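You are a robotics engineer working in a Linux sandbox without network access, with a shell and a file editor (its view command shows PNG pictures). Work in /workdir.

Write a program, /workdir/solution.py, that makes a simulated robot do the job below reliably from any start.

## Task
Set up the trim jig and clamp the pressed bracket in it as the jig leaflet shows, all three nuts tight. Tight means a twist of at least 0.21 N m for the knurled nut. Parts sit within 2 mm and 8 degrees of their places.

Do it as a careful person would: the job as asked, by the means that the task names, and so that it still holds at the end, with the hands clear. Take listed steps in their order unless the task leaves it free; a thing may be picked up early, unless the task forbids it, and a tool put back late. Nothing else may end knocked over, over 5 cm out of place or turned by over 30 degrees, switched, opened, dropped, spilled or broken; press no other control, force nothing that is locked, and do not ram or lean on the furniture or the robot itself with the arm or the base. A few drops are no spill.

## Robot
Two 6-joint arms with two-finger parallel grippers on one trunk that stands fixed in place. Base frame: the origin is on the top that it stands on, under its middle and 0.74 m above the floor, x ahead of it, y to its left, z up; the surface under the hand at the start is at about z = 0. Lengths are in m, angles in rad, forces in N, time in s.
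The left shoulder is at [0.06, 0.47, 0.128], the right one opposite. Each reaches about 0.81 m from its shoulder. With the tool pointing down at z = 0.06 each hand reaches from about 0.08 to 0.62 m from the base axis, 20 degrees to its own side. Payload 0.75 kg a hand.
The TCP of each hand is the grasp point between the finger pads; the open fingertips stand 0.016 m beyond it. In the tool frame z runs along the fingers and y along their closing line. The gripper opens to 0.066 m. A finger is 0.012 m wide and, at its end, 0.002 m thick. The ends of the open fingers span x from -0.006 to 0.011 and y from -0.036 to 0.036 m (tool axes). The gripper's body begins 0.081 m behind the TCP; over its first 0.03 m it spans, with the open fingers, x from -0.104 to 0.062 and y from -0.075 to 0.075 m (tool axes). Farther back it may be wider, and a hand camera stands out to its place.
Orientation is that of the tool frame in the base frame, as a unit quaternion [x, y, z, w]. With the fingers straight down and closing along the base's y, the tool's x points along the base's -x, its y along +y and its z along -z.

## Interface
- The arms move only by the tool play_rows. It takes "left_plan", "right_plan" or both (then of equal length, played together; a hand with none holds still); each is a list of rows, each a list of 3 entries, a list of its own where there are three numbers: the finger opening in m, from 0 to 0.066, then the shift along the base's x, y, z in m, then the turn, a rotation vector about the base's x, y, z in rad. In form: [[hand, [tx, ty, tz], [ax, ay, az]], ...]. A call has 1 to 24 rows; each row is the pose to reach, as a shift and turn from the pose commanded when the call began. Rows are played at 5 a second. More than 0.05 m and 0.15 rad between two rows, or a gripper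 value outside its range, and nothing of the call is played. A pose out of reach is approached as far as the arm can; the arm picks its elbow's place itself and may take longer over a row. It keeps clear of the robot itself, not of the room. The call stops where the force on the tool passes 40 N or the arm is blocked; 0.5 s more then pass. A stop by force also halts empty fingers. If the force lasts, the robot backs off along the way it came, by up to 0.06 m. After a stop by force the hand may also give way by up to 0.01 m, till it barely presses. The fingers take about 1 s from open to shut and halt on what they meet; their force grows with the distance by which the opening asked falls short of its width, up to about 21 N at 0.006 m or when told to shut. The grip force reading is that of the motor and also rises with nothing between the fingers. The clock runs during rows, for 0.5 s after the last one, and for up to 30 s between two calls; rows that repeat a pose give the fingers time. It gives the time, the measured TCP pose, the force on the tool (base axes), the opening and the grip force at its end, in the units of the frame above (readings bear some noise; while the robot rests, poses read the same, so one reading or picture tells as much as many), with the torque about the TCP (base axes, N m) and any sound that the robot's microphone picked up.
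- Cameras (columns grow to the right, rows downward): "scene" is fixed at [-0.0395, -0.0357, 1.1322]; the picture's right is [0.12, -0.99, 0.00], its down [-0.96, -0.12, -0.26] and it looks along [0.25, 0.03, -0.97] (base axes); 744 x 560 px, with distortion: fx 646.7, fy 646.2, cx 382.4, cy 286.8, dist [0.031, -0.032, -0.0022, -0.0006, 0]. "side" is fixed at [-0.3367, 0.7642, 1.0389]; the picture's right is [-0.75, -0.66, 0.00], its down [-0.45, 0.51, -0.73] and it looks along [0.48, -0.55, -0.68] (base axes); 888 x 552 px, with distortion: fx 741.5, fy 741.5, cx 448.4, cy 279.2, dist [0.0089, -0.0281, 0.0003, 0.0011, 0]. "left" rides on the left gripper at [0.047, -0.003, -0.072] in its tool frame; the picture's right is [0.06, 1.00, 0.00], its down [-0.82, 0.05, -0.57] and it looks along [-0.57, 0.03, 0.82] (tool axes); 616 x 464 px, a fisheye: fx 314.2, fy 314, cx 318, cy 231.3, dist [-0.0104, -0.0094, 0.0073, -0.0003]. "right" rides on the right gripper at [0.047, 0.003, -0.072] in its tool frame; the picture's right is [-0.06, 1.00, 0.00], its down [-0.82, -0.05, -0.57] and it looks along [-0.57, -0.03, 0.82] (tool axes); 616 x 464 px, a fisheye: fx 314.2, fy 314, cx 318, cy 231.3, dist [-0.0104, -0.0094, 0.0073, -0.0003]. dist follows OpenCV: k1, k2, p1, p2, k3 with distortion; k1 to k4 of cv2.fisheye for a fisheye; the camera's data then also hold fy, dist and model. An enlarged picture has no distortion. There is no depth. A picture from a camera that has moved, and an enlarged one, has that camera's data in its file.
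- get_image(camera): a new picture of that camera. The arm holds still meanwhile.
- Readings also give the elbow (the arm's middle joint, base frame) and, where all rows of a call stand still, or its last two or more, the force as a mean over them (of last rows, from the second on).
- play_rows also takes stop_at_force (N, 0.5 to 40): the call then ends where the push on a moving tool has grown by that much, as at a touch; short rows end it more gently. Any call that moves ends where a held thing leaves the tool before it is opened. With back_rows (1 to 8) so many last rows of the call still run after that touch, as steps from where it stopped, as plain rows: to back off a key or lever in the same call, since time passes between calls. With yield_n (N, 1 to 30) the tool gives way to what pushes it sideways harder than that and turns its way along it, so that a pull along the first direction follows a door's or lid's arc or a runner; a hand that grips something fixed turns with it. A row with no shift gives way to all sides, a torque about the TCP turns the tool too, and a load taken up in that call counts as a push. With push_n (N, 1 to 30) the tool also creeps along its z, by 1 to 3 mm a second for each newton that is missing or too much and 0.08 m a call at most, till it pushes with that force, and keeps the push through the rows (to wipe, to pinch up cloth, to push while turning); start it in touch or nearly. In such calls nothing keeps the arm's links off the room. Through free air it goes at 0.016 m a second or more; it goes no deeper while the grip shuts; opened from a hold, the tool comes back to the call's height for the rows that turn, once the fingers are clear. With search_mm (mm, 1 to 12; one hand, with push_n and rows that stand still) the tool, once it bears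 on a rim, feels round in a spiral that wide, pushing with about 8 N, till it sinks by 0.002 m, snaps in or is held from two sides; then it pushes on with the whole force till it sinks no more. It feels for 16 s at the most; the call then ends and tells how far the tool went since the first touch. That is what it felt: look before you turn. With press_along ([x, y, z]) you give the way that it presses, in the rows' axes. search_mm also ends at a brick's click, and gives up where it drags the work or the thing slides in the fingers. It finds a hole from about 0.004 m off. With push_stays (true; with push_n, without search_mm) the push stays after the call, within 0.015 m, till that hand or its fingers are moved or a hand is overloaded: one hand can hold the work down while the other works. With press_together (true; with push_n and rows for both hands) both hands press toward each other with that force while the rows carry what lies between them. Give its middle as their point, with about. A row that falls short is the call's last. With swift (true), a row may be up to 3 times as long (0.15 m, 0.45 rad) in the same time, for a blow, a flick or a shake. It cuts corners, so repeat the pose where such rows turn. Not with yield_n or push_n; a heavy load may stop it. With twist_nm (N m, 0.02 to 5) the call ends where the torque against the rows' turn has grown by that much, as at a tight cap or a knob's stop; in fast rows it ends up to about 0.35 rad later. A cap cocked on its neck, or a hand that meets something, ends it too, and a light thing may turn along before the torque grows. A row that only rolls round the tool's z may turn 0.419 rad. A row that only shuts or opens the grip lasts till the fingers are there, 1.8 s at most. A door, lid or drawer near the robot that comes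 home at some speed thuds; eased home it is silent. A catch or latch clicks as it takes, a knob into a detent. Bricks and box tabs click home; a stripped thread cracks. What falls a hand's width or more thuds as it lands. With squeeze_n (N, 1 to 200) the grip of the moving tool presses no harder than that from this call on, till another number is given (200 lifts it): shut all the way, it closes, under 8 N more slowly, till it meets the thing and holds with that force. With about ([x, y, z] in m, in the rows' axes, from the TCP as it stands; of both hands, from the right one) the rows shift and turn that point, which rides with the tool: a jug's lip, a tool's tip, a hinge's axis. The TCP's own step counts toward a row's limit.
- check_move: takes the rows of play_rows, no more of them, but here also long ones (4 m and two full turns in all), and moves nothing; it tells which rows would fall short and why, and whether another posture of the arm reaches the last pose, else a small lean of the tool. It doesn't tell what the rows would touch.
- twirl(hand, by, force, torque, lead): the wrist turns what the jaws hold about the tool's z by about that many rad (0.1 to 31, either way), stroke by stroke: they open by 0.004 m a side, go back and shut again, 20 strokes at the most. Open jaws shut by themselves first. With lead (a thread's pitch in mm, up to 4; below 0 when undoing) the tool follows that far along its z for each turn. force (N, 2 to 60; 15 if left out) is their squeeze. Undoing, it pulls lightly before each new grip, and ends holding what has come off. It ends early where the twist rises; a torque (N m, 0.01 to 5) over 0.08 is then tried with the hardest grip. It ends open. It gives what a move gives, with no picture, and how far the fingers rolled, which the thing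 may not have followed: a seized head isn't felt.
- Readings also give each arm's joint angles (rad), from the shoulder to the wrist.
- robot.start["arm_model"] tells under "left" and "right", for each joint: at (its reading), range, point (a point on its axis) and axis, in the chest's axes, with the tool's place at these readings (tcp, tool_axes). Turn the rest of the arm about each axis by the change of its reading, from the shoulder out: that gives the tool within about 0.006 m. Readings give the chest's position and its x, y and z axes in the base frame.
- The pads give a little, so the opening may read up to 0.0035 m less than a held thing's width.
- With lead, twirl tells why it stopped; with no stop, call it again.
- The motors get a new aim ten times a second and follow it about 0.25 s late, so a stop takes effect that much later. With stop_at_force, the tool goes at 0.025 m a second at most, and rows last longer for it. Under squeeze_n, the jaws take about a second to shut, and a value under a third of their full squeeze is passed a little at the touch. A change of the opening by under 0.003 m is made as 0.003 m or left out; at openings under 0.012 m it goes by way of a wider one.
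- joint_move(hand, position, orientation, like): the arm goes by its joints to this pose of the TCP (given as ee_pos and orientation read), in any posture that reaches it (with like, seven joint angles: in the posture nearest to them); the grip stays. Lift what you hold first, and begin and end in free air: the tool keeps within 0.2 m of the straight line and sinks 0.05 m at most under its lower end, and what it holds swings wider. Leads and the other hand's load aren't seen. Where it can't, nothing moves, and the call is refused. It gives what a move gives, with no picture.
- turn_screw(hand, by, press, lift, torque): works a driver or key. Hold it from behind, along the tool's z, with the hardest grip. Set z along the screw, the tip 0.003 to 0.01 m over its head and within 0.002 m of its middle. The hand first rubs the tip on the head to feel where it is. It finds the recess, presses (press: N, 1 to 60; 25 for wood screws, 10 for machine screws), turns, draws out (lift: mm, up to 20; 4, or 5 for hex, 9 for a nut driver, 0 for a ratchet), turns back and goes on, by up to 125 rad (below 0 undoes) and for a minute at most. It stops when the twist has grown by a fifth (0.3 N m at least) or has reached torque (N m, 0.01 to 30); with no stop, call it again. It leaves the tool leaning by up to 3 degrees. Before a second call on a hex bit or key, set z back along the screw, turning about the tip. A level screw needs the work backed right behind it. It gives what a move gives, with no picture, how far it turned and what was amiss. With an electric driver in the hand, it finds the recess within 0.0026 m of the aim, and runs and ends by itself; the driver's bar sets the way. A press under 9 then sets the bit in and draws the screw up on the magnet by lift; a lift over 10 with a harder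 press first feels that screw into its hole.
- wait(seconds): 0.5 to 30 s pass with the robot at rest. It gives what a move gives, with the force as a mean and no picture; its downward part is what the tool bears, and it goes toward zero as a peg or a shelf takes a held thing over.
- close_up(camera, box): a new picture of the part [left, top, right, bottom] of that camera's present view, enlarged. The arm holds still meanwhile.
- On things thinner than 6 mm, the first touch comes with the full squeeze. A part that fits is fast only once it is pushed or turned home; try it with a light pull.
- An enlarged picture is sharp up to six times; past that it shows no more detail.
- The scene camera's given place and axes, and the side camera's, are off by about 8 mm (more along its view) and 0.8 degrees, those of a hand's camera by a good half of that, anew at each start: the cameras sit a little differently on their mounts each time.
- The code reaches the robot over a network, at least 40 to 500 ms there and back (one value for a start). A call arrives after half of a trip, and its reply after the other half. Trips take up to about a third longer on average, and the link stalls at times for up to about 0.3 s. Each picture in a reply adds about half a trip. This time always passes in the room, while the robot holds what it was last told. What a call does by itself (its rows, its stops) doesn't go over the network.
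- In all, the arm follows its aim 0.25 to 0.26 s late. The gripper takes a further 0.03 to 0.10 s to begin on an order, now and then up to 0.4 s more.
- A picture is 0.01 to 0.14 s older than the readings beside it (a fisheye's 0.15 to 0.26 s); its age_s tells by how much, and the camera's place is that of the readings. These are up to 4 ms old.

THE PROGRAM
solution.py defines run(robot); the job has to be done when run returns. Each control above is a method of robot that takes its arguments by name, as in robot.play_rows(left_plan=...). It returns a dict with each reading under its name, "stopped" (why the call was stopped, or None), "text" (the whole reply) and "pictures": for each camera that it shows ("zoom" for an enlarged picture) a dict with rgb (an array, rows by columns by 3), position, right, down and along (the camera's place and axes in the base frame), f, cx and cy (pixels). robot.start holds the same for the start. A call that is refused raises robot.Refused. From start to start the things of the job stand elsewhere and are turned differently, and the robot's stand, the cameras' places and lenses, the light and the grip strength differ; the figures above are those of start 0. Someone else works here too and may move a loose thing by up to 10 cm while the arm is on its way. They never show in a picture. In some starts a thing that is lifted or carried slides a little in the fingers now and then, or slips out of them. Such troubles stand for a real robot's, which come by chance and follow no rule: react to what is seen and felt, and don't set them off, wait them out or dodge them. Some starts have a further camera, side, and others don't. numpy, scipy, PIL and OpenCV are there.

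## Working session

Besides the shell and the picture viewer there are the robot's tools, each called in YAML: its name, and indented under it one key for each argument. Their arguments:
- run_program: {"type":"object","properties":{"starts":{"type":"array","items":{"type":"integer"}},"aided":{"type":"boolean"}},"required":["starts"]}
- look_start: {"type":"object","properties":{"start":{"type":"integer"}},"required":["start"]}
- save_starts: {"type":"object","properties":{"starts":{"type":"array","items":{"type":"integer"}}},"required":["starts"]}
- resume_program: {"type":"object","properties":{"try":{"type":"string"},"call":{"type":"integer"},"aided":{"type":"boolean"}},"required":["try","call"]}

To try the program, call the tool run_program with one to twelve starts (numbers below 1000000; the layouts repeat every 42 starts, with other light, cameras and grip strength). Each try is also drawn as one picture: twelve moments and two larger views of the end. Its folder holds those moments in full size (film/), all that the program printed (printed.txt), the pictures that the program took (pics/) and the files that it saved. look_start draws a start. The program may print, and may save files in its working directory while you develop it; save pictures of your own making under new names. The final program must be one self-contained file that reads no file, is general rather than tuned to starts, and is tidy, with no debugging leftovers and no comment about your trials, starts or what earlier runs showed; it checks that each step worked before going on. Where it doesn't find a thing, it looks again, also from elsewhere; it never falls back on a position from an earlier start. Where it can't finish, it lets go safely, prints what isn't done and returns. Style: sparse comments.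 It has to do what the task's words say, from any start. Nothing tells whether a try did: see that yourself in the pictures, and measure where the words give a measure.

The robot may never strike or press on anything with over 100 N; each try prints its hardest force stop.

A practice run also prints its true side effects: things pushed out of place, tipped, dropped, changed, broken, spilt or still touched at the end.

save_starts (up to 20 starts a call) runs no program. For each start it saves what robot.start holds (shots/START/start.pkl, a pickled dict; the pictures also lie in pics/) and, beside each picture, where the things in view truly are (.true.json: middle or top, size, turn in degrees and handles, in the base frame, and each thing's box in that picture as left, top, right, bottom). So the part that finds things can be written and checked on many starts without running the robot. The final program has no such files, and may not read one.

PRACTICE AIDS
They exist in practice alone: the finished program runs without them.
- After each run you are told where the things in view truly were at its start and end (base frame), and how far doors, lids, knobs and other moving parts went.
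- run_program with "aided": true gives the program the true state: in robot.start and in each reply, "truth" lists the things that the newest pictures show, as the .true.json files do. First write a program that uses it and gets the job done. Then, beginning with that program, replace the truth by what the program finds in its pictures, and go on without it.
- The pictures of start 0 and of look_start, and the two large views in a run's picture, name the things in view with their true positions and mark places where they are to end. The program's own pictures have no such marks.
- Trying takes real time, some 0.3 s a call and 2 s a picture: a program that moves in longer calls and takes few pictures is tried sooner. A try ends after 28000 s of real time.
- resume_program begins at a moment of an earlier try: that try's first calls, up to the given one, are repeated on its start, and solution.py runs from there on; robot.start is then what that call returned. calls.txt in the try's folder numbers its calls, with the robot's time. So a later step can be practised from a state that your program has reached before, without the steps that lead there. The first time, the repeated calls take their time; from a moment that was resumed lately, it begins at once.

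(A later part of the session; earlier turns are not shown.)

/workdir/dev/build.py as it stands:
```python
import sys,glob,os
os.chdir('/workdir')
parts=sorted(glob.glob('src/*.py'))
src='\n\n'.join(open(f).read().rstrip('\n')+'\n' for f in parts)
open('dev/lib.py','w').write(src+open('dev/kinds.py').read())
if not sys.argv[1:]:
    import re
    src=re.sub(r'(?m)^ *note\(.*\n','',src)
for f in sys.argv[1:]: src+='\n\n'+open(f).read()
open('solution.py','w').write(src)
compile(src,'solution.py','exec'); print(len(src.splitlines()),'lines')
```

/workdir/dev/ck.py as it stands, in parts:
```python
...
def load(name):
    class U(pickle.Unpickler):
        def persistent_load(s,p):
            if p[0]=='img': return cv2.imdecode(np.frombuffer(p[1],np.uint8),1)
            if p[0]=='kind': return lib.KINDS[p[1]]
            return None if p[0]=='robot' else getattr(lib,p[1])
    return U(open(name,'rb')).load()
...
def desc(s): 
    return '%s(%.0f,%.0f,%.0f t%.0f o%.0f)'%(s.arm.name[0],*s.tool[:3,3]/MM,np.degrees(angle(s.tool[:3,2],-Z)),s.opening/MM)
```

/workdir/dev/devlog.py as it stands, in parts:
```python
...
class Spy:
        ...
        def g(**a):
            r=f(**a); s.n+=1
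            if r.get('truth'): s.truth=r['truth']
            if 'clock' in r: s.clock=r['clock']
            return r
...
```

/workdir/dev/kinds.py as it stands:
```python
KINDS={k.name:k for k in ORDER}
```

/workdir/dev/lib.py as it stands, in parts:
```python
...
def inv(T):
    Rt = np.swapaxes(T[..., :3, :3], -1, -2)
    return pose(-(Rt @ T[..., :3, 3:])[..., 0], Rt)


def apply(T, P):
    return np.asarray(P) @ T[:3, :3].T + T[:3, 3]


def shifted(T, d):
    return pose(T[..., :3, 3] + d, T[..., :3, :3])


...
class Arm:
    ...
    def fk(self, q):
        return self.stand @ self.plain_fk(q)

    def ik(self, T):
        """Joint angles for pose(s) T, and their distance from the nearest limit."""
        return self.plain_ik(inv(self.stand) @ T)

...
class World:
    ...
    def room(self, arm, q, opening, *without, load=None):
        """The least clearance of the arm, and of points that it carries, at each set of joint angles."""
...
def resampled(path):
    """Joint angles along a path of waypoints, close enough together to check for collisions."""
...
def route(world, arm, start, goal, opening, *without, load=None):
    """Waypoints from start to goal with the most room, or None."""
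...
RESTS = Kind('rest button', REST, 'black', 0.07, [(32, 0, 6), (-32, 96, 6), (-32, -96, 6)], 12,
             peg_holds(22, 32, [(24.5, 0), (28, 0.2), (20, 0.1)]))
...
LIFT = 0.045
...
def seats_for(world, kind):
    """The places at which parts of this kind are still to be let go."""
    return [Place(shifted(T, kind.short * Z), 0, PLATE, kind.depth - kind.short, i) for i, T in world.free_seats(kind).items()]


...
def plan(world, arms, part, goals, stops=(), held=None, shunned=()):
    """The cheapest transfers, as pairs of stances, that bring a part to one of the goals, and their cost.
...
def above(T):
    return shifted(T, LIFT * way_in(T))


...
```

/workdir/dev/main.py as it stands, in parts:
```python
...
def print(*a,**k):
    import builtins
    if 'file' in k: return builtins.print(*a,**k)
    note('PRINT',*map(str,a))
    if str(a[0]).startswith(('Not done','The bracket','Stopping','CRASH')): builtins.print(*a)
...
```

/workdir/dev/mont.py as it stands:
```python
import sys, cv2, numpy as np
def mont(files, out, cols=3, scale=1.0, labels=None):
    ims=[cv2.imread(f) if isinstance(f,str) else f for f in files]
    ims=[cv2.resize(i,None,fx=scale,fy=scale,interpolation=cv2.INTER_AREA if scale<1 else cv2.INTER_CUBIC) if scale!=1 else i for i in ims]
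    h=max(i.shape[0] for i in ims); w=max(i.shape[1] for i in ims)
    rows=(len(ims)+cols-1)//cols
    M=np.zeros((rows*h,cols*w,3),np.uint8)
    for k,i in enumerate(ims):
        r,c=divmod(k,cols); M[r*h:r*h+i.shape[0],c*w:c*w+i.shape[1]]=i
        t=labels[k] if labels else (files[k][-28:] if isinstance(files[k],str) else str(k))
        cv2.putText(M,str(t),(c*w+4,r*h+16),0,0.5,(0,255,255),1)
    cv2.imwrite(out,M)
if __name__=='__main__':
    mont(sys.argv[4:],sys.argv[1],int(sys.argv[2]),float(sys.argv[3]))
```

run_program:
  starts: [268,264,265,266]

```text
start 268: the program ran to its end; ended at 1357 s after 672 calls; force stops 0; side effects: none; picture: runs/060_start268/film.png
truly, at the start (base frame, m): black rest button middle [0.126, 0.219, 0.016], turned 22.0 degrees; black rest button middle [0.356, 0.353, 0.016], turned -14.0 degrees; black rest button middle [0.164, 0.265, 0.016], turned -76.0 degrees; brass locating pin middle [0.48, 0.137, 0.023], turned -51.0 degrees; brass locating pin middle [0.205, 0.057, 0.023], turned -29.0 degrees; red guide post middle [0.558, 0.282, 0.036], turned -39.0 degrees; red guide post middle [0.374, 0.305, 0.036], turned -168.0 degrees; blue heel post middle [0.163, -0.084, 0.02], turned 87.0 degrees; blue heel post middle [0.498, -0.029, 0.011], turned -95.0 degrees; blue heel post middle [0.089, 0.042, 0.02], turned -47.0 degrees; pressed seat bracket middle [0.282, -0.521, 0.015], turned -6.0 degrees; clamp strap middle [0.392, -0.253, 0.02], turned -91.0 degrees; thick washer middle [0.31, -0.252, 0.017], turned -91.0 degrees; clamp strap middle [0.391, -0.299, 0.02], turned -91.0 degrees; thick washer middle [0.309, -0.298, 0.017], turned -91.0 degrees; clamp strap middle [0.391, -0.345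, 0.02], turned -91.0 degrees
truly, at the end (base frame, m): black rest button middle [0.303, -0.146, 0.022], turned 56.0 degrees; black rest button middle [0.367, -0.05, 0.022], turned 73.0 degrees; black rest button middle [0.303, 0.046, 0.022], turned -92.0 degrees; brass locating pin middle [0.367, -0.146, 0.029], turned -113.0 degrees; brass locating pin middle [0.367, 0.046, 0.029], turned 57.0 degrees; red guide post middle [0.335, -0.178, 0.042], turned -50.0 degrees; red guide post middle [0.335, 0.078, 0.042], turned -169.0 degrees; blue heel post middle [0.239, -0.146, 0.026], turned -79.0 degrees; blue heel post middle [0.431, -0.05, 0.026], turned -168.0 degrees; blue heel post middle [0.239, 0.046, 0.026], turned 162.0 degrees; pressed seat bracket middle [0.335, -0.05, 0.052], turned -90.0 degrees; clamp strap middle [0.269, -0.145, 0.045], turned -90.0 degrees; thick washer middle [0.271, -0.146, 0.052], turned -1.0 degrees; clamp strap middle [0.269, 0.046, 0.045], turned -90.0 degrees; thick washer middle [0.271, 0.046, 0.052], turned -166.0 degrees; clamp strap middle [0.401, -0.05, 0.045], turned 90.0 degrees
The bracket is clamped and all three nuts are tight.

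start 264: the program ran to its end; ended at 1466 s after 595 calls; force stops 0; side effects: none; picture: runs/060_start264/film.png
truly, at the start (base frame, m): black rest button middle [0.205, 0.191, 0.016], turned -165.0 degrees; black rest button middle [0.157, -0.024, 0.016], turned 93.0 degrees; black rest button middle [0.107, -0.014, 0.016], turned -158.0 degrees; brass locating pin middle [0.365, 0.017, 0.023], turned 110.0 degrees; brass locating pin middle [0.486, -0.128, 0.023], turned 5.0 degrees; red guide post middle [0.07, -0.105, 0.036], turned -139.0 degrees; red guide post middle [0.463, 0.0, 0.036], turned 31.0 degrees; blue heel post middle [0.163, 0.208, 0.02], turned 171.0 degrees; blue heel post middle [0.391, 0.29, 0.02], turned 93.0 degrees; blue heel post middle [0.16, -0.212, 0.02], turned -81.0 degrees; pressed seat bracket middle [0.409, -0.602, 0.015], turned -34.0 degrees; clamp strap middle [0.429, -0.353, 0.02], turned -85.0 degrees; thick washer middle [0.348, -0.36, 0.017], turned -85.0 degrees; clamp strap middle [0.433, -0.398, 0.02], turned -85.0 degrees; thick washer middle [0.351, -0.406, 0.017], turned -85.0 degrees; clamp strap middle [0.437, -0.444, 0.02], turned -85.0 degrees
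truly, at the end (base frame, m): black rest button middle [0.303, -0.054, 0.022], turned -165.0 degrees; black rest button middle [0.367, -0.15, 0.022], turned -158.0 degrees; black rest button middle [0.303, -0.246, 0.022], turned -98.0 degrees; brass locating pin middle [0.365, 0.017, 0.023], turned 110.0 degrees; brass locating pin middle [0.486, -0.128, 0.023], turned 5.0 degrees; red guide post middle [0.07, -0.105, 0.036], turned -139.0 degrees; red guide post middle [0.463, 0.0, 0.036], turned 31.0 degrees; blue heel post middle [0.239, -0.246, 0.026], turned 110.0 degrees; blue heel post middle [0.239, -0.054, 0.026], turned -101.0 degrees; blue heel post middle [0.431, -0.15, 0.026], turned -66.0 degrees; pressed seat bracket middle [0.409, -0.602, 0.015], turned -34.0 degrees; clamp strap middle [0.429, -0.353, 0.02], turned -85.0 degrees; thick washer middle [0.348, -0.36, 0.017], turned -85.0 degrees; clamp strap middle [0.433, -0.398, 0.02], turned -85.0 degrees; thick washer middle [0.351, -0.406, 0.017], turned -85.0 degrees; clamp strap middle [0.437, -0.444, 0.02], turned -85.0 degrees
Not done: 2 x locating pin to be seated, 2 x guide post to be seated, 1 x bracket to be seated, 3 x strap to be seated, 3 x washer to be seated, 3 x nut to be seated, 3 x nut to be tightened.

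start 265: the program ran to its end; ended at 960 s after 452 calls; force stops 0; side effects: none; picture: runs/060_start265/film.png
truly, at the start (base frame, m): black rest button middle [0.277, 0.348, 0.016], turned -3.0 degrees; black rest button middle [0.122, 0.185, 0.016], turned 36.0 degrees; black rest button middle [0.157, -0.022, 0.016], turned -106.0 degrees; brass locating pin middle [0.588, 0.216, 0.023], turned 15.0 degrees; brass locating pin middle [0.474, 0.342, 0.023], turned 129.0 degrees; red guide post middle [0.32, 0.332, 0.036], turned 2.0 degrees; red guide post middle [0.222, 0.12, 0.036], turned 88.0 degrees; blue heel post middle [0.486, 0.043, 0.02], turned 177.0 degrees; blue heel post middle [0.171, 0.204, 0.02], turned -153.0 degrees; blue heel post middle [0.387, 0.119, 0.02], turned -141.0 degrees; pressed seat bracket middle [0.431, -0.48, 0.015], turned -179.0 degrees; clamp strap middle [0.406, -0.272, 0.02], turned -91.0 degrees; thick washer middle [0.324, -0.271, 0.017], turned -91.0 degrees; clamp strap middle [0.405, -0.318, 0.02], turned -91.0 degrees; thick washer middle [0.323, -0.317, 0.017], turned -91.0 degrees; clamp strap middle [0.404, -0.364, 0.02], turned -91.0 degrees
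truly, at the end (base frame, m): black rest button middle [0.303, -0.146, 0.022], turned 32.0 degrees; black rest button middle [0.303, 0.046, 0.022], turned 51.0 degrees; black rest button middle [0.367, -0.05, 0.022], turned 91.0 degrees; brass locating pin middle [0.588, 0.216, 0.023], turned 15.0 degrees; brass locating pin middle [0.474, 0.342, 0.023], turned 129.0 degrees; red guide post middle [0.335, -0.178, 0.042], turned -136.0 degrees; red guide post middle [0.335, 0.078, 0.042], turned 88.0 degrees; blue heel post middle [0.486, 0.043, 0.02], turned 177.0 degrees; blue heel post middle [0.171, 0.204, 0.02], turned -153.0 degrees; blue heel post middle [0.387, 0.119, 0.02], turned -141.0 degrees; pressed seat bracket middle [0.431, -0.48, 0.015], turned -179.0 degrees; clamp strap middle [0.406, -0.272, 0.02], turned -91.0 degrees; thick washer middle [0.324, -0.271, 0.017], turned -91.0 degrees; clamp strap middle [0.405, -0.318, 0.02], turned -91.0 degrees; thick washer middle [0.323, -0.317, 0.017], turned -91.0 degrees; clamp strap middle [0.404, -0.364, 0.02], turned -91.0 degrees
Not done: 2 x locating pin to be seated, 3 x heel post to be seated, 1 x bracket to be seated, 3 x strap to be seated, 3 x washer to be seated, 3 x nut to be seated, 3 x nut to be tightened.

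start 266: the program ran to its end; ended at 1090 s after 520 calls; force stops 0; side effects: none; picture: runs/060_start266/film.png
truly, at the start (base frame, m): black rest button middle [0.469, 0.225, 0.016], turned -118.0 degrees; black rest button middle [0.361, 0.256, 0.016], turned -57.0 degrees; black rest button middle [0.409, 0.213, 0.016], turned 99.0 degrees; brass locating pin middle [0.347, 0.017, 0.023], turned -93.0 degrees; brass locating pin middle [0.172, 0.172, 0.023], turned 154.0 degrees; red guide post middle [0.204, 0.215, 0.036], turned 89.0 degrees; red guide post middle [0.629, 0.172, 0.036], turned 91.0 degrees; blue heel post middle [0.18, -0.174, 0.02], turned 113.0 degrees; blue heel post middle [0.533, 0.152, 0.02], turned -120.0 degrees; blue heel post middle [0.113, 0.026, 0.02], turned 69.0 degrees; pressed seat bracket middle [0.276, -0.594, 0.015], turned 23.0 degrees; clamp strap middle [0.435, -0.364, 0.02], turned -94.0 degrees; thick washer middle [0.352, -0.357, 0.019], turned -91.0 degrees; clamp strap middle [0.432, -0.41, 0.02], turned -94.0 degrees; thick washer middle [0.35, -0.404, 0.017], turned -98.0 degrees; clamp strap middle [0.428, -0.456, 0.02], turned -94.0 degrees
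truly, at the end (base frame, m): black rest button middle [0.367, -0.15, 0.022], turned 180.0 degrees; black rest button middle [0.303, -0.246, 0.022], turned 11.0 degrees; black rest button middle [0.303, -0.054, 0.022], turned 35.0 degrees; brass locating pin middle [0.347, 0.017, 0.023], turned -93.0 degrees; brass locating pin middle [0.172, 0.172, 0.023], turned 154.0 degrees; red guide post middle [0.335, -0.278, 0.042], turned 126.0 degrees; red guide post middle [0.335, -0.022, 0.042], turned 78.0 degrees; blue heel post middle [0.18, -0.174, 0.02], turned 113.0 degrees; blue heel post middle [0.533, 0.152, 0.02], turned -120.0 degrees; blue heel post middle [0.113, 0.026, 0.02], turned 69.0 degrees; pressed seat bracket middle [0.276, -0.594, 0.015], turned 23.0 degrees; clamp strap middle [0.435, -0.364, 0.02], turned -94.0 degrees; thick washer middle [0.352, -0.357, 0.019], turned -91.0 degrees; clamp strap middle [0.432, -0.41, 0.02], turned -94.0 degrees; thick washer middle [0.35, -0.404, 0.017], turned -98.0 degrees; clamp strap middle [0.428, -0.456, 0.02], turned -94.0 degrees
Not done: 2 x locating pin to be seated, 3 x heel post to be seated, 1 x bracket to be seated, 3 x strap to be seated, 3 x washer to be seated, 3 x nut to be seated, 3 x nut to be tightened.
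```

```bash
cd /workdir; for s in 264 265 266; do echo == $s; grep -n "LEFT\|SEATED\|find \|TROUBLE\|PRINT\|END" runs/060_start$s/log.txt | awk -F: '$1>14' | awk '!/find/ || $5>0.99' | cut -c1-130; done; echo; sed -n 1,40p runs/060_start268/log.txt | cut -c1-150
```

```text
== 264
22:94 LEFT rest button [232.07 718.68  10.94] [233.7  721.67   0.  ]
52:328 find rest button 1.35 [232.56 718.88  10.93] 90.0
63:343 SEATED rest button
71:357 LEFT heel post [141.07 845.75  10.99] [140.51 847.4    0.  ]
93:573 find heel post 1.34 [141.66 846.22  10.94] 90.0
104:593 SEATED heel post
105:595 PRINT Not done: 2 x locating pin to be seated, 2 x guide post to be seated, 1 x bracket to be seated, 3 x strap to be seat
106:595 END 165.21
== 265
20:87 LEFT rest button [269.35 348.17  16.23] [ 489.47 1018.81    0.  ]
44:186 find rest button 1.46 [284.52 322.47  10.9 ] 90.0
75:245 SEATED rest button
84:261 LEFT guide post [351.51 861.46  10.35] [351.97 864.05   0.  ]
96:433 find guide post 1.48 [351.07 861.04  10.42] 90.0
108:451 SEATED guide post
109:452 PRINT Not done: 2 x locating pin to be seated, 3 x heel post to be seated, 1 x bracket to be seated, 3 x strap to be seate
110:452 END 110.66
== 266
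19:87 PRINT Setting the rest button down: the left arm was stopped: stopped in row 9 (left hand): the held thing left the tool; th
21:90 LEFT rest button [361.48 260.26  17.09] [ 482.38 1015.69    0.  ]
49:191 find rest button 1.34 [499.38 328.62  11.05] 90.0
72:239 SEATED rest button
81:259 LEFT guide post [398.74 953.6   10.35] [397.55 952.41   0.  ]
93:479 find guide post 1.35 [403.25 946.34  10.48] 90.0
115:519 SEATED guide post
116:520 PRINT Not done: 2 x locating pin to be seated, 3 x heel post to be seated, 1 x bracket to be seated, 3 x strap to be seate
117:520 END 115.08

77 find bracket 1.32 [ 284.8  -521.89   14.51] 0.0
77 find rest button 1.53 [170.99 265.6   15.95] 0.0
77 find rest button 1.48 [363.65 352.52  15.9 ] 0.0
77 find rest button 1.47 [132.96 219.31  16.13] 0.0
77 find nut 1.47 [ 180.73 -191.87    8.42] 0.0
77 find guide post 1.46 [565.01 280.36  35.93] 0.0
77 find guide post 1.46 [381.84 304.33  36.12] 0.0
77 find heel post 1.42 [503.79 -31.05  11.12] 90.0
77 find nut 1.38 [ 222.78 -269.57    8.65] 0.0
77 find heel post 1.37 [95.69 42.69 20.11] 0.0
77 find locating pin 1.36 [211.38  56.74  23.05] 0.0
77 find nut 1.35 [ 185.74 -328.56    8.44] 0.0
77 find locating pin 1.34 [486.65 135.75  23.04] 0.0
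77 find heel post 1.33 [168.29 -83.32  20.05] 0.0
77 == install rest button 69.62
77 -- rest button l(175,266,35 t0 o37) l(313,44,41 t0 o37)
80 relocate 0.84 [0.46 0.24 1.32] 0.09
82 landed [ 0.07  0.07  0.07 -1.65  1.4  -6.31] None
83 gripped [ -0.44  -0.55   0.82  -0.28  -8.2  -11.2 ] 20.5
86 held 0.87 [ 0.22  0.17 -0.21] [0.59 0.22 0.  ]
86 fixture 0.81 [ 0.37 -0.1   0.08]
92 settled [-0.44 -0.09  0.78 -6.94 -1.92 -0.75] 0.0 0.0
93 entered [  0.48  -0.65   7.12 -16.99  -9.43   1.4 ]
94 pushed [ 0.68 -0.34 -1.15  9.44  3.23 -4.69]
97 relocate 0.8 [0.1  0.12 0.5 ] 0.09
97 -- rest button l(363,351,36 t15 o37) l(374,-52,42 t15 o37)
99 relocate 0.85 [-0.1  -0.15  0.72] 0.03
101 landed [-0.41  0.34 -0.72 -1.06 -1.06 -1.63] None
102 gripped [-0.02  0.33  0.31 -1.75 -4.36 -1.46] 20.8
105 held 0.86 [ 0.46  0.18 -0.46] [ 0.27  0.07 -0.07]
105 fixture 0.79 [0.29 0.6  0.03]
107 settled [ 0.   -0.49 -0.53  7.4   3.92  1.06] 0.0 0.0
108 entered [ 2.05 -0.95 10.45 -7.75 -3.5   1.25]
109 pushed [ 0.39  0.78 -0.3   3.84  3.12 -0.09]
112 relocate 0.81 [ 0.32 -0.24  0.61] 0.11
112 -- rest button r(133,216,36 t40 o37) r(311,-147,41 t40 o37)
116 relocate 0.01 [ 0.07 -0.44 -0.35] 0.01
116 PRINT Recovering: the rest button is not where it should be.
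116 TROUBLE the rest button is not where it should be 
116 TEXT 
```

```bash
cd /workdir/dev; cat > t42.py <<'E'
from ck import *
arms,W=load('../runs/060_start268/w0.pkl')
a=arms[0]
part=min(W.parts,key=lambda p:np.linalg.norm(p.middle-[0.363,0.352,0.016]))
guide=min(W.parts,key=lambda p:np.linalg.norm(p.middle-[0.381,0.304,0.036]))
goals=[g for g in seats_for(W,RESTS) if g.seat==0]
c,tr=plan(W,arms,part,goals); f,s=tr[0]; print(desc(f),desc(s))
q0=a.ik(above(f.tool))[0]; q1=a.ik(shifted(s.tool,LIFT*Z))[0]; load_=apply(inv(f.hold.G),RESTS.skin)
path=route(W,a,q0,q1,0.0,part,load=load_); print([a.fk(q)[:3,3]*1e3 for q in [q0]+path])
pts=resampled([q0]+path); print(W.room(a,pts,0.0,part,load=load_)*1e3); print(W.room(a,pts,0.021,part,load=load_)*1e3)
print(a.fk(pts)[:12,:3,3]*1e3)
E
python3 t42.py; sed -n 15,24p ../runs/060_start265/log.txt | cut -c1-200;  sed -n 15,24p ../runs/060_start266/log.txt | cut -c1-200
```

```text
l(363,351,36 t15 o37) l(374,-52,42 t15 o37)
[array([362.84, 351.11,  80.71]), array([362.84, 351.11, 140.  ]), array([368.35, -42.53, 140.  ]), array([373.83, -51.64,  86.81])]
[25.   25.   25.   25.   25.   25.   25.   25.   25.   25.   25.   25.   25.   25.   25.   25.   25.   25.   25.   25.   25.   25.   25.   25.   25.   25.   25.   25.
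 25.   25.   25.   25.   25.   25.   25.   25.   25.   25.   25.   25.   25.   25.   25.   25.   25.   25.   25.   25.   25.   25.   25.   25.   25.   25.   25.   25.
 25.   25.   25.   25.   25.   25.   25.   25.   25.   25.   25.   25.   25.   25.   25.   25.   25.   25.   25.   25.   25.   25.   25.   25.   25.   25.   25.   25.
 25.   25.   25.   25.   25.   25.   25.   25.   25.   25.   25.   25.   25.   25.   25.   25.   25.   25.   25.   25.   25.   25.   25.   25.   25.   25.   25.   25.
 25.   25.   25.   25.   25.   25.   25.   25.   25.   25.   25.   25.   25.   25.   25.   25.   25.   25.   25.   25.   25.   25.   25.   25.   25.   25.   25.   25.
 25.   25.   25.   25.   25.   25.   25.   22.41 18.46 17.16]
[25.   25.   25.   25.   25.   25.   25.   25.   25.   25.   25.   25.   25.   25.   25.   25.   25.   25.   25.   25.   25.   25.   25.   25.   25.   25.   25.   25.
 25.   25.   25.   25.   25.   25.   25.   25.   25.   25.   25.   25.   25.   25.   25.   25.   25.   25.   25.   25.   25.   25.   25.   25.   25.   25.   25.   25.
 25.   25.   25.   25.   25.   25.   25.   25.   25.   25.   25.   25.   25.   25.   25.   25.   25.   25.   25.   25.   25.   25.   25.   25.   25.   25.   25.   25.
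 25.   25.   25.   25.   25.   25.   25.   25.   25.   25.   25.   25.   25.   25.   25.   25.   25.   25.   25.   25.   25.   25.   25.   25.   25.   25.   25.   25.
 25.   25.   25.   25.   25.   25.   25.   25.   25.   25.   25.   25.   25.   25.   25.   25.   25.   25.   25.   25.   25.   25.   25.   25.   25.   25.   25.   25.
 25.   25.   25.   25.   25.   25.   25.   22.41 18.46 17.16]
[[362.84 351.11  80.71]
 [363.26 350.91  86.  ]
 [363.61 350.76  91.31]
 [363.87 350.64  96.64]
 [364.04 350.56 102.  ]
 [364.13 350.52 107.38]
 [364.13 350.53 112.77]
 [364.04 350.56 118.19]
 [363.87 350.64 123.62]
 [363.62 350.76 129.07]
 [363.27 350.91 134.53]
 [362.84 351.11 140.  ]]
76 -- rest button l(265,345,35 t50 o37) l(489,1004,16 t40 o37)
79 relocate 0.85 [ 0.93 -0.35  0.26] 0.11
81 landed [-0.82  1.22 -0.75  3.03  0.08 -2.89] None
83 gripped [-0.45  0.43 -0.75 -9.98  1.44 -3.28] 20.6
84 stress the rest button is not where it should be
87 LEFT rest button [269.35 348.17  16.23] [ 489.47 1018.81    0.  ]
87 == install rest button 68.8
87 -- rest button r(154,-23,35 t0 o37) r(356,-51,41 t0 o37)
90 relocate 0.79 [ 0.64  0.11 -0.45] 0.03
92 landed [ 0.06  0.02 -2.08 -3.77 -5.65 -1.66] None
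79 -- rest button l(357,261,35 t50 o37) l(472,1005,16 t40 o37)
82 relocate 0.77 [-0.53 -0.34  1.03] 0.1
84 landed [-0.8  -0.79 -0.84 -2.32 -2.09  1.28] None
85 gripped [-0.81 -1.21 -0.75 -4.56 -2.14  2.1 ] 20.6
87 PRINT Setting the rest button down: the left arm was stopped: stopped in row 9 (left hand): the held thing left the tool; the commanded pose is now the measured one.
87 stress the rest button is not where it should be
90 LEFT rest button [361.48 260.26  17.09] [ 482.38 1015.69    0.  ]
90 == install rest button 70.4
90 -- rest button l(412,220,36 t15 o37) l(309,-50,42 t15 o37)
92 relocate 0.72 [-0.83  0.52  0.39] 0.02
```

```bash
cd /workdir; python3 dev/build.py; python3 dev/unused.py; diff keep/solution_058.py solution.py; cp solution.py keep/solution_061.py; rm -rf keep/src_061; cp -r src keep/src_061
```

```text
2348 lines
def run
local level_poses score 1307
local level_poses score 1313
arg edges eye
local __init__ M 1454
local __init__ M 1460
long []
128c128
<         self.load, self.drags, self.tints = 0.0, [0.05], None
---
>         self.load, self.drags, self.tints, self.visited = 0.0, [0.05], None, []
900c900,902
< TABLE = np.array([(-0.38, -0.592), (0.385, 0.58)])  # from the plate's middle; walls stand at the right and beyond
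---
> # Both from the plate's middle; walls stand at the table's right and beyond it.
> TABLE = np.array([(-0.38, -0.592), (0.385, 1.2)])
> WORKPLACE = np.minimum(TABLE, (np.inf, 0.58))
956a959,962
>     @property
>     def workplace(self):
>         return self.plate[:2, 3] + WORKPLACE
> 
1066a1073,1084
> def detour(world, arm, stops, goal, opening, *without, load=None):
>     """Waypoints to the goal by way of as many of these stops as it takes, or None."""
>     path, start = [], arm.q
>     for stop in stops:
>         roomy = world.room(arm, stop, opening, *without, load=load)[0] > 0.01
>         if roomy and (leg := route(world, arm, start, stop, opening, *without, load=load)):
>             path, start = path + leg, stop
>             if leg := route(world, arm, start, goal, opening, *without, load=load):
>                 return path + leg
>     return None
> 
> 
1207,1208c1225,1226
< def blind_spots(views, world):
<     """The middles of the patches of table that the views show poorly, the largest first."""
---
> def blind_spots(views, world, arms):
>     """The middles of the patches of table within reach that the views show poorly, the largest first."""
1211c1229,1230
<     P = P[(seen < 3) & (world.gaps(P) > 0.01)]
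---
>     reach = np.min([np.linalg.norm(P - arm.base, axis=1) for arm in arms], 0)
>     P = P[(seen < 3) & (world.gaps(P) > 0.01) & (reach < 0.79)]
1533c1552
< def find_parts(kinds, views, world, low=-np.inf, high=np.inf, tumbled=False):
---
> def find_parts(kinds, views, world, low, high, tumbled=False):
1789c1808,1810
<         path = route(self.world, arm, arm.q, q, max(arm.opening, opening or 0), held, load=load)
---
>         widest = max(arm.opening, opening or 0)
>         path = (route(self.world, arm, arm.q, q, widest, held, load=load)
>                 or detour(self.world, arm, arm.visited + [self.home(arm)], q, widest, held, load=load))
1791a1813
>         arm.visited = [arm.q] + arm.visited[:5]
1829c1851
<                     if self.world.room(arm, option, OPEN)[0] > 0.015 and route(self.world, arm, arm.q, option, OPEN):
---
>                     if self.world.room(arm, option, OPEN)[0] > 0.015 and route(self.world, arm, self.home(arm), option, OPEN):
1879c1901
<             if margin > 0 and p[1] < self.world.table[1, 1] and self.world.room(arm, q, OPEN)[0] > 0.015:
---
>             if margin > 0 and p[1] < self.world.workplace[1, 1] and self.world.room(arm, q, OPEN)[0] > 0.015:
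2126,2127c2148,2149
<         """Looks for the missing parts of a kind: near p, then all over the table, then where that was poorly seen."""
<         world, reach, spots = self.world, 0.13 + kind.shape.radius, []
---
>         """Looks for the missing parts of a kind: near p, then all over the workplace, then on the rest of the table."""
>         world, reach = self.world, 0.13 + kind.shape.radius
2129a2152
>         origin = world.plate[:3, 3] if p is None else p
2131,2137c2154,2160
<             if world.missing(kind):
<                 views = [view for arm in self.arms for view in self.survey(arm, height)]
<                 self.take_in(find_parts([kind], views + self.look_around(world.plate[:3, 3], 0.25), world))
<                 spots = spots or list(blind_spots(views, world))[:8]
<         for spot in spots:
<             if world.missing(kind):
<                 self.search_near(kind, spot, reach)
---
>             if not world.missing(kind):
>                 break
>             views = [view for arm in self.arms for view in self.survey(arm, height)]
>             self.take_in(find_parts([kind], views + self.look_around(world.plate[:3, 3], 0.25), world, *world.workplace))
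>             for spot in sorted(islice(blind_spots(views, world, self.arms), 20), key=lambda spot: np.linalg.norm(spot - origin)):
>                 if world.missing(kind):
>                     self.search_near(kind, spot, reach)
2293,2294c2316,2317
<         self.take_in(find_parts([BRACKETS], views, world, high=world.plate[:2, 3] + (1, -0.15)))
<         self.take_in(find_parts(PEGS + [NUTS], views, world))
---
>         self.take_in(find_parts([BRACKETS], views, world, world.table[0], world.plate[:2, 3] + (1, -0.15)))
>         self.take_in(find_parts(PEGS + [NUTS], views, world, *world.workplace))
```

run_program:
  starts: [276,277,278,279,280,281,282,283]

```text
start 276: the program ran to its end; ended at 1281 s after 621 calls; force stops 0; side effects: none; picture: runs/061_start276/film.png
truly, at the start (base frame, m): black rest button middle [0.136, 0.05, 0.016], turned 88.0 degrees; black rest button middle [0.269, 0.016, 0.015], turned -9.0 degrees; black rest button middle [0.12, -0.017, 0.016], turned -65.0 degrees; brass locating pin middle [0.513, 0.153, 0.023], turned -148.0 degrees; brass locating pin middle [0.481, -0.145, 0.023], turned -73.0 degrees; red guide post middle [0.201, 0.102, 0.036], turned -28.0 degrees; red guide post middle [0.451, 0.016, 0.036], turned 31.0 degrees; blue heel post middle [0.479, -0.025, 0.02], turned 11.0 degrees; blue heel post middle [0.167, -0.034, 0.02], turned -80.0 degrees; blue heel post middle [0.382, 0.108, 0.027], turned 109.0 degrees; pressed seat bracket middle [0.301, -0.651, 0.015], turned -4.0 degrees; clamp strap middle [0.412, -0.344, 0.02], turned -90.0 degrees; thick washer middle [0.33, -0.344, 0.017], turned -90.0 degrees; clamp strap middle [0.412, -0.39, 0.02], turned -90.0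 degrees; thick washer middle [0.33, -0.39, 0.017], turned -90.0 degrees; clamp strap middle [0.412, -0.436, 0.02], turned -90.0 degrees
truly, at the end (base frame, m): black rest button middle [0.303, -0.246, 0.022], turned 162.0 degrees; black rest button middle [0.367, -0.15, 0.022], turned 78.0 degrees; black rest button middle [0.303, -0.054, 0.022], turned -80.0 degrees; brass locating pin middle [0.367, -0.054, 0.029], turned 101.0 degrees; brass locating pin middle [0.367, -0.246, 0.029], turned 164.0 degrees; red guide post middle [0.335, -0.022, 0.042], turned 62.0 degrees; red guide post middle [0.335, -0.278, 0.042], turned -30.0 degrees; blue heel post middle [0.239, -0.246, 0.026], turned 117.0 degrees; blue heel post middle [0.431, -0.15, 0.026], turned -80.0 degrees; blue heel post middle [0.239, -0.054, 0.026], turned -26.0 degrees; pressed seat bracket middle [0.335, -0.15, 0.052], turned -90.0 degrees; clamp strap middle [0.269, -0.054, 0.045], turned -90.0 degrees; thick washer middle [0.271, -0.246, 0.052], turned 172.0 degrees; clamp strap middle [0.401, -0.151, 0.045], turned 90.0 degrees; thick washer middle [0.399, -0.15, 0.052], turned -128.0 degrees; clamp strap middle [0.268, -0.246, 0.045], turned -90.0 degrees
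The bracket is clamped and all three nuts are tight.

start 277: the program ran to its end; ended at 1281 s after 661 calls; force stops 4, the hardest at 50 N; side effects: none; picture: runs/061_start277/film.png
truly, at the start (base frame, m): black rest button middle [0.093, 0.062, 0.016], turned 169.0 degrees; black rest button middle [0.12, 0.229, 0.016], turned -142.0 degrees; black rest button middle [0.488, -0.015, 0.011], turned -90.0 degrees; brass locating pin middle [0.519, 0.291, 0.023], turned 141.0 degrees; brass locating pin middle [0.208, 0.105, 0.023], turned -143.0 degrees; red guide post middle [0.385, 0.321, 0.036], turned 60.0 degrees; red guide post middle [0.466, -0.089, 0.036], turned 163.0 degrees; blue heel post middle [0.197, -0.019, 0.02], turned 89.0 degrees; blue heel post middle [0.22, 0.34, 0.02], turned -15.0 degrees; blue heel post middle [0.199, -0.042, 0.011], turned 77.0 degrees; pressed seat bracket middle [0.448, -0.438, 0.015], turned 4.0 degrees; clamp strap middle [0.409, -0.249, 0.02], turned -90.0 degrees; thick washer middle [0.327, -0.249, 0.017], turned -90.0 degrees; clamp strap middle [0.409, -0.295, 0.02], turned -90.0 degrees; thick washer middle [0.327, -0.295, 0.017], turned -90.0 degrees; clamp strap middle [0.409, -0.341, 0.02], turned -90.0 degrees
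truly, at the end (base frame, m): black rest button middle [0.303, -0.146, 0.022], turned 140.0 degrees; black rest button middle [0.303, 0.046, 0.022], turned -128.0 degrees; black rest button middle [0.367, -0.05, 0.022], turned -63.0 degrees; brass locating pin middle [0.367, -0.146, 0.029], turned 50.0 degrees; brass locating pin middle [0.367, 0.046, 0.029], turned 157.0 degrees; red guide post middle [0.335, 0.078, 0.042], turned 60.0 degrees; red guide post middle [0.335, -0.178, 0.042], turned -32.0 degrees; blue heel post middle [0.239, -0.146, 0.026], turned 30.0 degrees; blue heel post middle [0.239, 0.046, 0.026], turned 152.0 degrees; blue heel post middle [0.431, -0.05, 0.026], turned -169.0 degrees; pressed seat bracket middle [0.335, -0.05, 0.052], turned -90.0 degrees; clamp strap middle [0.27, -0.146, 0.045], turned -90.0 degrees; thick washer middle [0.271, -0.145, 0.052], turned 90.0 degrees; clamp strap middle [0.27, 0.046, 0.045], turned -90.0 degrees; thick washer middle [0.399, -0.05, 0.052], turned 106.0 degrees; clamp strap middle [0.401, -0.05, 0.045], turned 90.0 degrees
Recovering: the left arm was stopped: stopped in row 3 (left hand): the force on the tool passed its limit at 46 N (the readings are from after the stop); the commanded pose is now the measured one.
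The bracket is clamped and all three nuts are tight.

start 278: the program ran to its end; ended at 1200 s after 630 calls; force stops 0; side effects: none; picture: runs/061_start278/film.png
truly, at the start (base frame, m): black rest button middle [0.523, 0.196, 0.016], turned 166.0 degrees; black rest button middle [0.056, 0.121, 0.016], turned -45.0 degrees; black rest button middle [0.178, 0.042, 0.016], turned 79.0 degrees; brass locating pin middle [0.581, 0.256, 0.023], turned 108.0 degrees; brass locating pin middle [0.469, 0.041, 0.023], turned -53.0 degrees; red guide post middle [0.498, 0.324, 0.036], turned -136.0 degrees; red guide post middle [0.355, 0.136, 0.029], turned -178.0 degrees; blue heel post middle [0.207, 0.276, 0.011], turned -91.0 degrees; blue heel post middle [0.377, 0.337, 0.02], turned -178.0 degrees; blue heel post middle [0.493, -0.043, 0.011], turned -88.0 degrees; pressed seat bracket middle [0.476, -0.467, 0.015], turned -169.0 degrees; clamp strap middle [0.395, -0.247, 0.02], turned -86.0 degrees; thick washer middle [0.313, -0.252, 0.017], turned -86.0 degrees; clamp strap middle [0.398, -0.293, 0.02], turned -86.0 degrees; thick washer middle [0.316, -0.298, 0.017], turned -86.0 degrees; clamp strap middle [0.401, -0.339, 0.02], turned -86.0 degrees
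truly, at the end (base frame, m): black rest button middle [0.303, -0.146, 0.022], turned 121.0 degrees; black rest button middle [0.303, 0.046, 0.022], turned -61.0 degrees; black rest button middle [0.367, -0.05, 0.022], turned 34.0 degrees; brass locating pin middle [0.367, 0.046, 0.029], turned 78.0 degrees; brass locating pin middle [0.367, -0.146, 0.029], turned 98.0 degrees; red guide post middle [0.335, 0.078, 0.042], turned -145.0 degrees; red guide post middle [0.335, -0.178, 0.042], turned 34.0 degrees; blue heel post middle [0.239, -0.146, 0.026], turned 26.0 degrees; blue heel post middle [0.239, 0.046, 0.026], turned 2.0 degrees; blue heel post middle [0.431, -0.05, 0.026], turned -167.0 degrees; pressed seat bracket middle [0.335, -0.051, 0.052], turned -90.0 degrees; clamp strap middle [0.27, -0.146, 0.045], turned -91.0 degrees; thick washer middle [0.271, -0.146, 0.052], turned -15.0 degrees; clamp strap middle [0.269, 0.046, 0.045], turned -90.0 degrees; thick washer middle [0.399, -0.05, 0.052], turned 104.0 degrees; clamp strap middle [0.401, -0.049, 0.045], turned 90.0 degrees
The bracket is clamped and all three nuts are tight.

start 279: the program ran to its end; ended at 2047 s after 876 calls; force stops 0; side effects: none; picture: runs/061_start279/film.png
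truly, at the start (base frame, m): black rest button middle [0.307, 0.364, 0.016], turned -81.0 degrees; black rest button middle [0.314, 0.115, 0.016], turned -30.0 degrees; black rest button middle [0.137, 0.142, 0.011], turned 177.0 degrees; brass locating pin middle [-0.011, 0.103, 0.023], turned 46.0 degrees; brass locating pin middle [0.187, 0.328, 0.011], turned 180.0 degrees; red guide post middle [0.393, 0.255, 0.036], turned -77.0 degrees; red guide post middle [0.368, -0.038, 0.036], turned 87.0 degrees; blue heel post middle [0.443, 0.296, 0.02], turned -111.0 degrees; blue heel post middle [-0.001, 0.172, 0.02], turned 49.0 degrees; blue heel post middle [0.059, 0.34, 0.02], turned -62.0 degrees; pressed seat bracket middle [0.256, -0.491, 0.015], turned -146.0 degrees; clamp strap middle [0.314, -0.237, 0.02], turned -89.0 degrees; thick washer middle [0.232, -0.238, 0.017], turned -89.0 degrees; clamp strap middle [0.315, -0.283, 0.02], turned -89.0 degrees; thick washer middle [0.233, -0.284, 0.017], turned -89.0 degrees; clamp strap middle [0.315, -0.329, 0.02], turned -89.0 degrees
truly, at the end (base frame, m): black rest button middle [0.203, 0.046, 0.022], turned -96.0 degrees; black rest button middle [0.267, -0.05, 0.022], turned -108.0 degrees; black rest button middle [0.203, -0.146, 0.022], turned 18.0 degrees; brass locating pin middle [0.267, -0.146, 0.029], turned 169.0 degrees; brass locating pin middle [0.267, 0.046, 0.029], turned 79.0 degrees; red guide post middle [0.235, 0.078, 0.042], turned -77.0 degrees; red guide post middle [0.235, -0.178, 0.042], turned -107.0 degrees; blue heel post middle [0.139, 0.046, 0.026], turned 85.0 degrees; blue heel post middle [0.331, -0.05, 0.026], turned 51.0 degrees; blue heel post middle [0.139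, -0.146, 0.026], turned 159.0 degrees; pressed seat bracket middle [0.234, -0.05, 0.052], turned -90.0 degrees; clamp strap middle [0.169, 0.046, 0.045], turned -90.0 degrees; thick washer middle [0.171, 0.046, 0.052], turned 149.0 degrees; clamp strap middle [0.301, -0.049, 0.045], turned 90.0 degrees; thick washer middle [0.171, -0.146, 0.052], turned 0.0 degrees; clamp strap middle [0.169, -0.147, 0.045], turned -90.0 degrees
Recovering: the rest button is not where it should be.
Recovering: the rest button is not where it should be.
Recovering: the rest button is not where it should be.
Recovering: no free way for the left arm.
Recovering: the locating pin is not where it should be.
Setting the locating pin down: the left arm was stopped: out of reach.
Recovering: the locating pin is not where it should be.
Recovering: the bracket is not where it should be.
The bracket is clamped and all three nuts are tight.

start 280: the program ran to its end; ended at 1904 s after 857 calls; force stops 0; side effects: none; picture: runs/061_start280/film.png
truly, at the start (base frame, m): black rest button middle [0.477, 0.003, 0.016], turned -28.0 degrees; black rest button middle [0.146, 0.106, 0.016], turned 17.0 degrees; black rest button middle [0.477, 0.136, 0.016], turned 175.0 degrees; brass locating pin middle [0.288, 0.015, 0.023], turned 118.0 degrees; brass locating pin middle [0.173, -0.002, 0.023], turned 88.0 degrees; red guide post middle [0.587, 0.171, 0.036], turned -21.0 degrees; red guide post middle [0.17, -0.137, 0.036], turned 130.0 degrees; blue heel post middle [0.616, 0.094, 0.02], turned 59.0 degrees; blue heel post middle [0.318, 0.25, 0.02], turned -97.0 degrees; blue heel post middle [0.395, 0.247, 0.02], turned -177.0 degrees; pressed seat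 bracket middle [0.29, -0.596, 0.015], turned -35.0 degrees; clamp strap middle [0.413, -0.338, 0.02], turned -83.0 degrees; thick washer middle [0.332, -0.348, 0.017], turned -83.0 degrees; clamp strap middle [0.419, -0.384, 0.02], turned -83.0 degrees; thick washer middle [0.337, -0.394, 0.017], turned -83.0 degrees; clamp strap middle [0.424, -0.43, 0.02], turned -83.0 degrees
truly, at the end (base frame, m): black rest button middle [0.367, -0.15, 0.022], turned -73.0 degrees; black rest button middle [0.303, -0.054, 0.022], turned 15.0 degrees; black rest button middle [0.303, -0.246, 0.022], turned -65.0 degrees; brass locating pin middle [0.367, -0.246, 0.029], turned 31.0 degrees; brass locating pin middle [0.367, -0.054, 0.029], turned 75.0 degrees; red guide post middle [0.335, -0.022, 0.042], turned 39.0 degrees; red guide post middle [0.335, -0.278, 0.042], turned 129.0 degrees; blue heel post middle [0.431, -0.15, 0.026], turned -15.0 degrees; blue heel post middle [0.239, -0.054, 0.026], turned 66.0 degrees; blue heel post middle [0.239, -0.246, 0.026], turned 111.0 degrees; pressed seat bracket middle [0.335, -0.15, 0.052], turned -90.0 degrees; clamp strap middle [0.269, -0.246, 0.045], turned -90.0 degrees; thick washer middle [0.399, -0.15, 0.052], turned -163.0 degrees; clamp strap middle [0.401, -0.151, 0.045], turned 90.0 degrees; thick washer middle [0.271, -0.054, 0.052], turned 22.0 degrees; clamp strap middle [0.269, -0.054, 0.045], turned -90.0 degrees
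Recovering: the locating pin is not where it should be.
Recovering: the locating pin is not where it should be.
Recovering: the locating pin is not where it should be.
The bracket is clamped and all three nuts are tight.

start 281: the program ran to its end; ended at 1140 s after 622 calls; force stops 0; side effects: none; picture: runs/061_start281/film.png
truly, at the start (base frame, m): black rest button middle [0.307, 0.349, 0.016], turned -63.0 degrees; black rest button middle [0.569, 0.329, 0.016], turned 134.0 degrees; black rest button middle [0.143, 0.007, 0.016], turned 94.0 degrees; brass locating pin middle [0.539, 0.235, 0.023], turned 15.0 degrees; brass locating pin middle [0.518, 0.382, 0.023], turned -51.0 degrees; red guide post middle [0.466, 0.107, 0.036], turned -24.0 degrees; red guide post middle [0.473, 0.002, 0.036], turned -136.0 degrees; blue heel post middle [0.174, 0.062, 0.02], turned -98.0 degrees; blue heel post middle [0.102, 0.136, 0.02], turned -37.0 degrees; blue heel post middle [0.261, 0.327, 0.02], turned -171.0 degrees; pressed seat bracket middle [0.428, -0.506, 0.015], turned -180.0 degrees; clamp strap middle [0.422, -0.237, 0.02], turned -85.0 degrees; thick washer middle [0.34, -0.245, 0.017], turned -85.0 degrees; clamp strap middle [0.426, -0.283, 0.02], turned -85.0 degrees; thick washer middle [0.345, -0.291, 0.017], turned -85.0 degrees; clamp strap middle [0.431, -0.329, 0.02], turned -85.0 degrees
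truly, at the end (base frame, m): black rest button middle [0.303, 0.046, 0.022], turned -77.0 degrees; black rest button middle [0.303, -0.146, 0.022], turned 73.0 degrees; black rest button middle [0.367, -0.05, 0.022], turned -71.0 degrees; brass locating pin middle [0.367, -0.146, 0.029], turned 1.0 degrees; brass locating pin middle [0.367, 0.046, 0.029], turned 113.0 degrees; red guide post middle [0.335, 0.078, 0.042], turned 171.0 degrees; red guide post middle [0.335, -0.178, 0.042], turned -136.0 degrees; blue heel post middle [0.239, -0.146, 0.026], turned 157.0 degrees; blue heel post middle [0.431, -0.05, 0.026], turned -81.0 degrees; blue heel post middle [0.239, 0.046, 0.026], turned -5.0 degrees; pressed seat bracket middle [0.334, -0.05, 0.052], turned -90.0 degrees; clamp strap middle [0.269, -0.146, 0.045], turned -91.0 degrees; thick washer middle [0.399, -0.05, 0.052], turned -53.0 degrees; clamp strap middle [0.269, 0.047, 0.045], turned -90.0 degrees; thick washer middle [0.271, -0.146, 0.052], turned 81.0 degrees; clamp strap middle [0.401, -0.051, 0.045], turned 90.0 degrees
The bracket is clamped and all three nuts are tight.

start 282: the program ran to its end; ended at 1656 s after 789 calls; force stops 0; side effects: none; picture: runs/061_start282/film.png
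truly, at the start (base frame, m): black rest button middle [0.486, 0.044, 0.011], turned -88.0 degrees; black rest button middle [0.186, 0.078, 0.016], turned -158.0 degrees; black rest button middle [0.424, 0.267, 0.016], turned -96.0 degrees; brass locating pin middle [0.574, 0.167, 0.023], turned 172.0 degrees; brass locating pin middle [0.523, 0.271, 0.023], turned -18.0 degrees; red guide post middle [0.199, 0.237, 0.036], turned 18.0 degrees; red guide post middle [0.164, -0.014, 0.036], turned 75.0 degrees; blue heel post middle [0.465, -0.06, 0.02], turned 163.0 degrees; blue heel post middle [0.319, 0.285, 0.02], turned -157.0 degrees; blue heel post middle [0.187, 0.124, 0.02], turned -121.0 degrees; pressed seat bracket middle [0.317, -0.571, 0.015], turned -141.0 degrees; clamp strap middle [0.398, -0.298, 0.02], turned -91.0 degrees; thick washer middle [0.316, -0.296, 0.017], turned -91.0 degrees; clamp strap middle [0.397, -0.344, 0.02], turned -91.0 degrees; thick washer middle [0.315, -0.342, 0.017], turned -91.0 degrees; clamp strap middle [0.396, -0.39, 0.02], turned -91.0 degrees
truly, at the end (base frame, m): black rest button middle [0.367, -0.1, 0.022], turned -139.0 degrees; black rest button middle [0.303, -0.004, 0.022], turned -23.0 degrees; black rest button middle [0.303, -0.196, 0.022], turned 53.0 degrees; brass locating pin middle [0.367, -0.196, 0.029], turned 173.0 degrees; brass locating pin middle [0.367, -0.004, 0.029], turned 130.0 degrees; red guide post middle [0.335, 0.028, 0.042], turned 62.0 degrees; red guide post middle [0.335, -0.228, 0.042], turned 75.0 degrees; blue heel post middle [0.431, -0.1, 0.026], turned -44.0 degrees; blue heel post middle [0.239, -0.196, 0.026], turned 148.0 degrees; blue heel post middle [0.239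, -0.004, 0.026], turned 43.0 degrees; pressed seat bracket middle [0.334, -0.1, 0.052], turned -90.0 degrees; clamp strap middle [0.401, -0.099, 0.045], turned 90.0 degrees; thick washer middle [0.271, -0.003, 0.052], turned 141.0 degrees; clamp strap middle [0.269, -0.195, 0.045], turned -90.0 degrees; thick washer middle [0.399, -0.1, 0.052], turned -157.0 degrees; clamp strap middle [0.269, -0.003, 0.045], turned -90.0 degrees
Recovering: the rest button is not where it should be.
Recovering: the hand does not get to the part.
Recovering: the strap is not where it should be.
Recovering: the nut is not where it should be.
Recovering: the nut is not where it should be.
The bracket is clamped and all three nuts are tight.

start 283: the program ran to its end; ended at 1261 s after 595 calls; force stops 0; side effects: none; picture: runs/061_start283/film.png
truly, at the start (base frame, m): black rest button middle [0.439, 0.113, 0.016], turned -26.0 degrees; black rest button middle [0.157, 0.352, 0.016], turned 142.0 degrees; black rest button middle [0.382, 0.293, 0.022], turned -176.0 degrees; brass locating pin middle [0.373, 0.388, 0.023], turned 31.0 degrees; brass locating pin middle [0.587, 0.257, 0.023], turned 54.0 degrees; red guide post middle [0.29, 0.093, 0.028], turned -179.0 degrees; red guide post middle [0.488, 0.18, 0.01], turned -41.0 degrees; blue heel post middle [0.266, 0.385, 0.02], turned 90.0 degrees; blue heel post middle [0.201, 0.187, 0.02], turned -53.0 degrees; blue heel post middle [0.207, 0.317, 0.02], turned -139.0 degrees; pressed seat bracket middle [0.418, -0.479, 0.015], turned -175.0 degrees; clamp strap middle [0.436, -0.276, 0.02], turned -91.0 degrees; thick washer middle [0.354, -0.274, 0.017], turned -91.0 degrees; clamp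 strap middle [0.435, -0.322, 0.02], turned -91.0 degrees; thick washer middle [0.353, -0.32, 0.017], turned -91.0 degrees; clamp strap middle [0.434, -0.368, 0.02], turned -91.0 degrees
truly, at the end (base frame, m): black rest button middle [0.303, 0.046, 0.022], turned 35.0 degrees; black rest button middle [0.303, -0.146, 0.022], turned -38.0 degrees; black rest button middle [0.367, -0.05, 0.022], turned -114.0 degrees; brass locating pin middle [0.367, 0.046, 0.029], turned -165.0 degrees; brass locating pin middle [0.367, -0.146, 0.029], turned -37.0 degrees; red guide post middle [0.335, -0.178, 0.042], turned -26.0 degrees; red guide post middle [0.335, 0.078, 0.042], turned -161.0 degrees; blue heel post middle [0.431, -0.05, 0.026], turned 14.0 degrees; blue heel post middle [0.239, -0.146, 0.026], turned -114.0 degrees; blue heel post middle [0.239, 0.046, 0.026], turned 26.0 degrees; pressed seat bracket middle [0.335, -0.051, 0.052], turned -90.0 degrees; clamp strap middle [0.27, -0.146, 0.045], turned -90.0 degrees; thick washer middle [0.399, -0.05, 0.052], turned -75.0 degrees; clamp strap middle [0.268, 0.046, 0.045], turned -90.0 degrees; thick washer middle [0.271, -0.146, 0.052], turned -180.0 degrees; clamp strap middle [0.401, -0.051, 0.045], turned 90.0 degrees
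The bracket is clamped and all three nuts are tight.
```

```bash
cd /workdir/dev; cat ends.py; python3 ends.py 061; cat ../runs/061_start277/printed.txt | cut -c1-250; grep -n -i "stop\|force" ../runs/061_start277/calls.txt | head
```

```text
import cv2,sys,glob,numpy as np
ims=[]
for r in sorted(glob.glob('../runs/%s_start*'%sys.argv[1])):
    f=cv2.imread(r+'/film.png')[600:,:640]
    m=(f[...,0]>200)&(f[...,2]>200)&(f[...,1]<90)
    last=sorted(glob.glob(r+'/film/*.png'))
    im=cv2.imread([x for x in last if 'end' not in x][-1])
    k=im.shape[0]/400; ys,xs=np.nonzero(m); x0=(640-im.shape[1]/k)/2
    cx,cy=(np.median(xs)-x0)*k,np.median(ys)*k; h=int(95*k)
    c=cv2.getRectSubPix(im,(2*h,2*h),(float(cx),float(cy))); c=cv2.resize(c,(400,400),interpolation=cv2.INTER_CUBIC)
    cv2.putText(c,r.split('start')[1],(5,25),0,0.8,(0,255,255),2); ims.append(c)
while len(ims)%4: ims.append(ims[0]*0)
cv2.imwrite('../v/ends.png',np.vstack([np.hstack(ims[i:i+4]) for i in range(0,len(ims),4)]))
Recovering: the left arm was stopped: stopped in row 3 (left hand): the force on the tool passed its limit at 46 N (the readings are from after the stop); the commanded pose is now the measured one.
The bracket is clamped and all three nuts are tight.
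```

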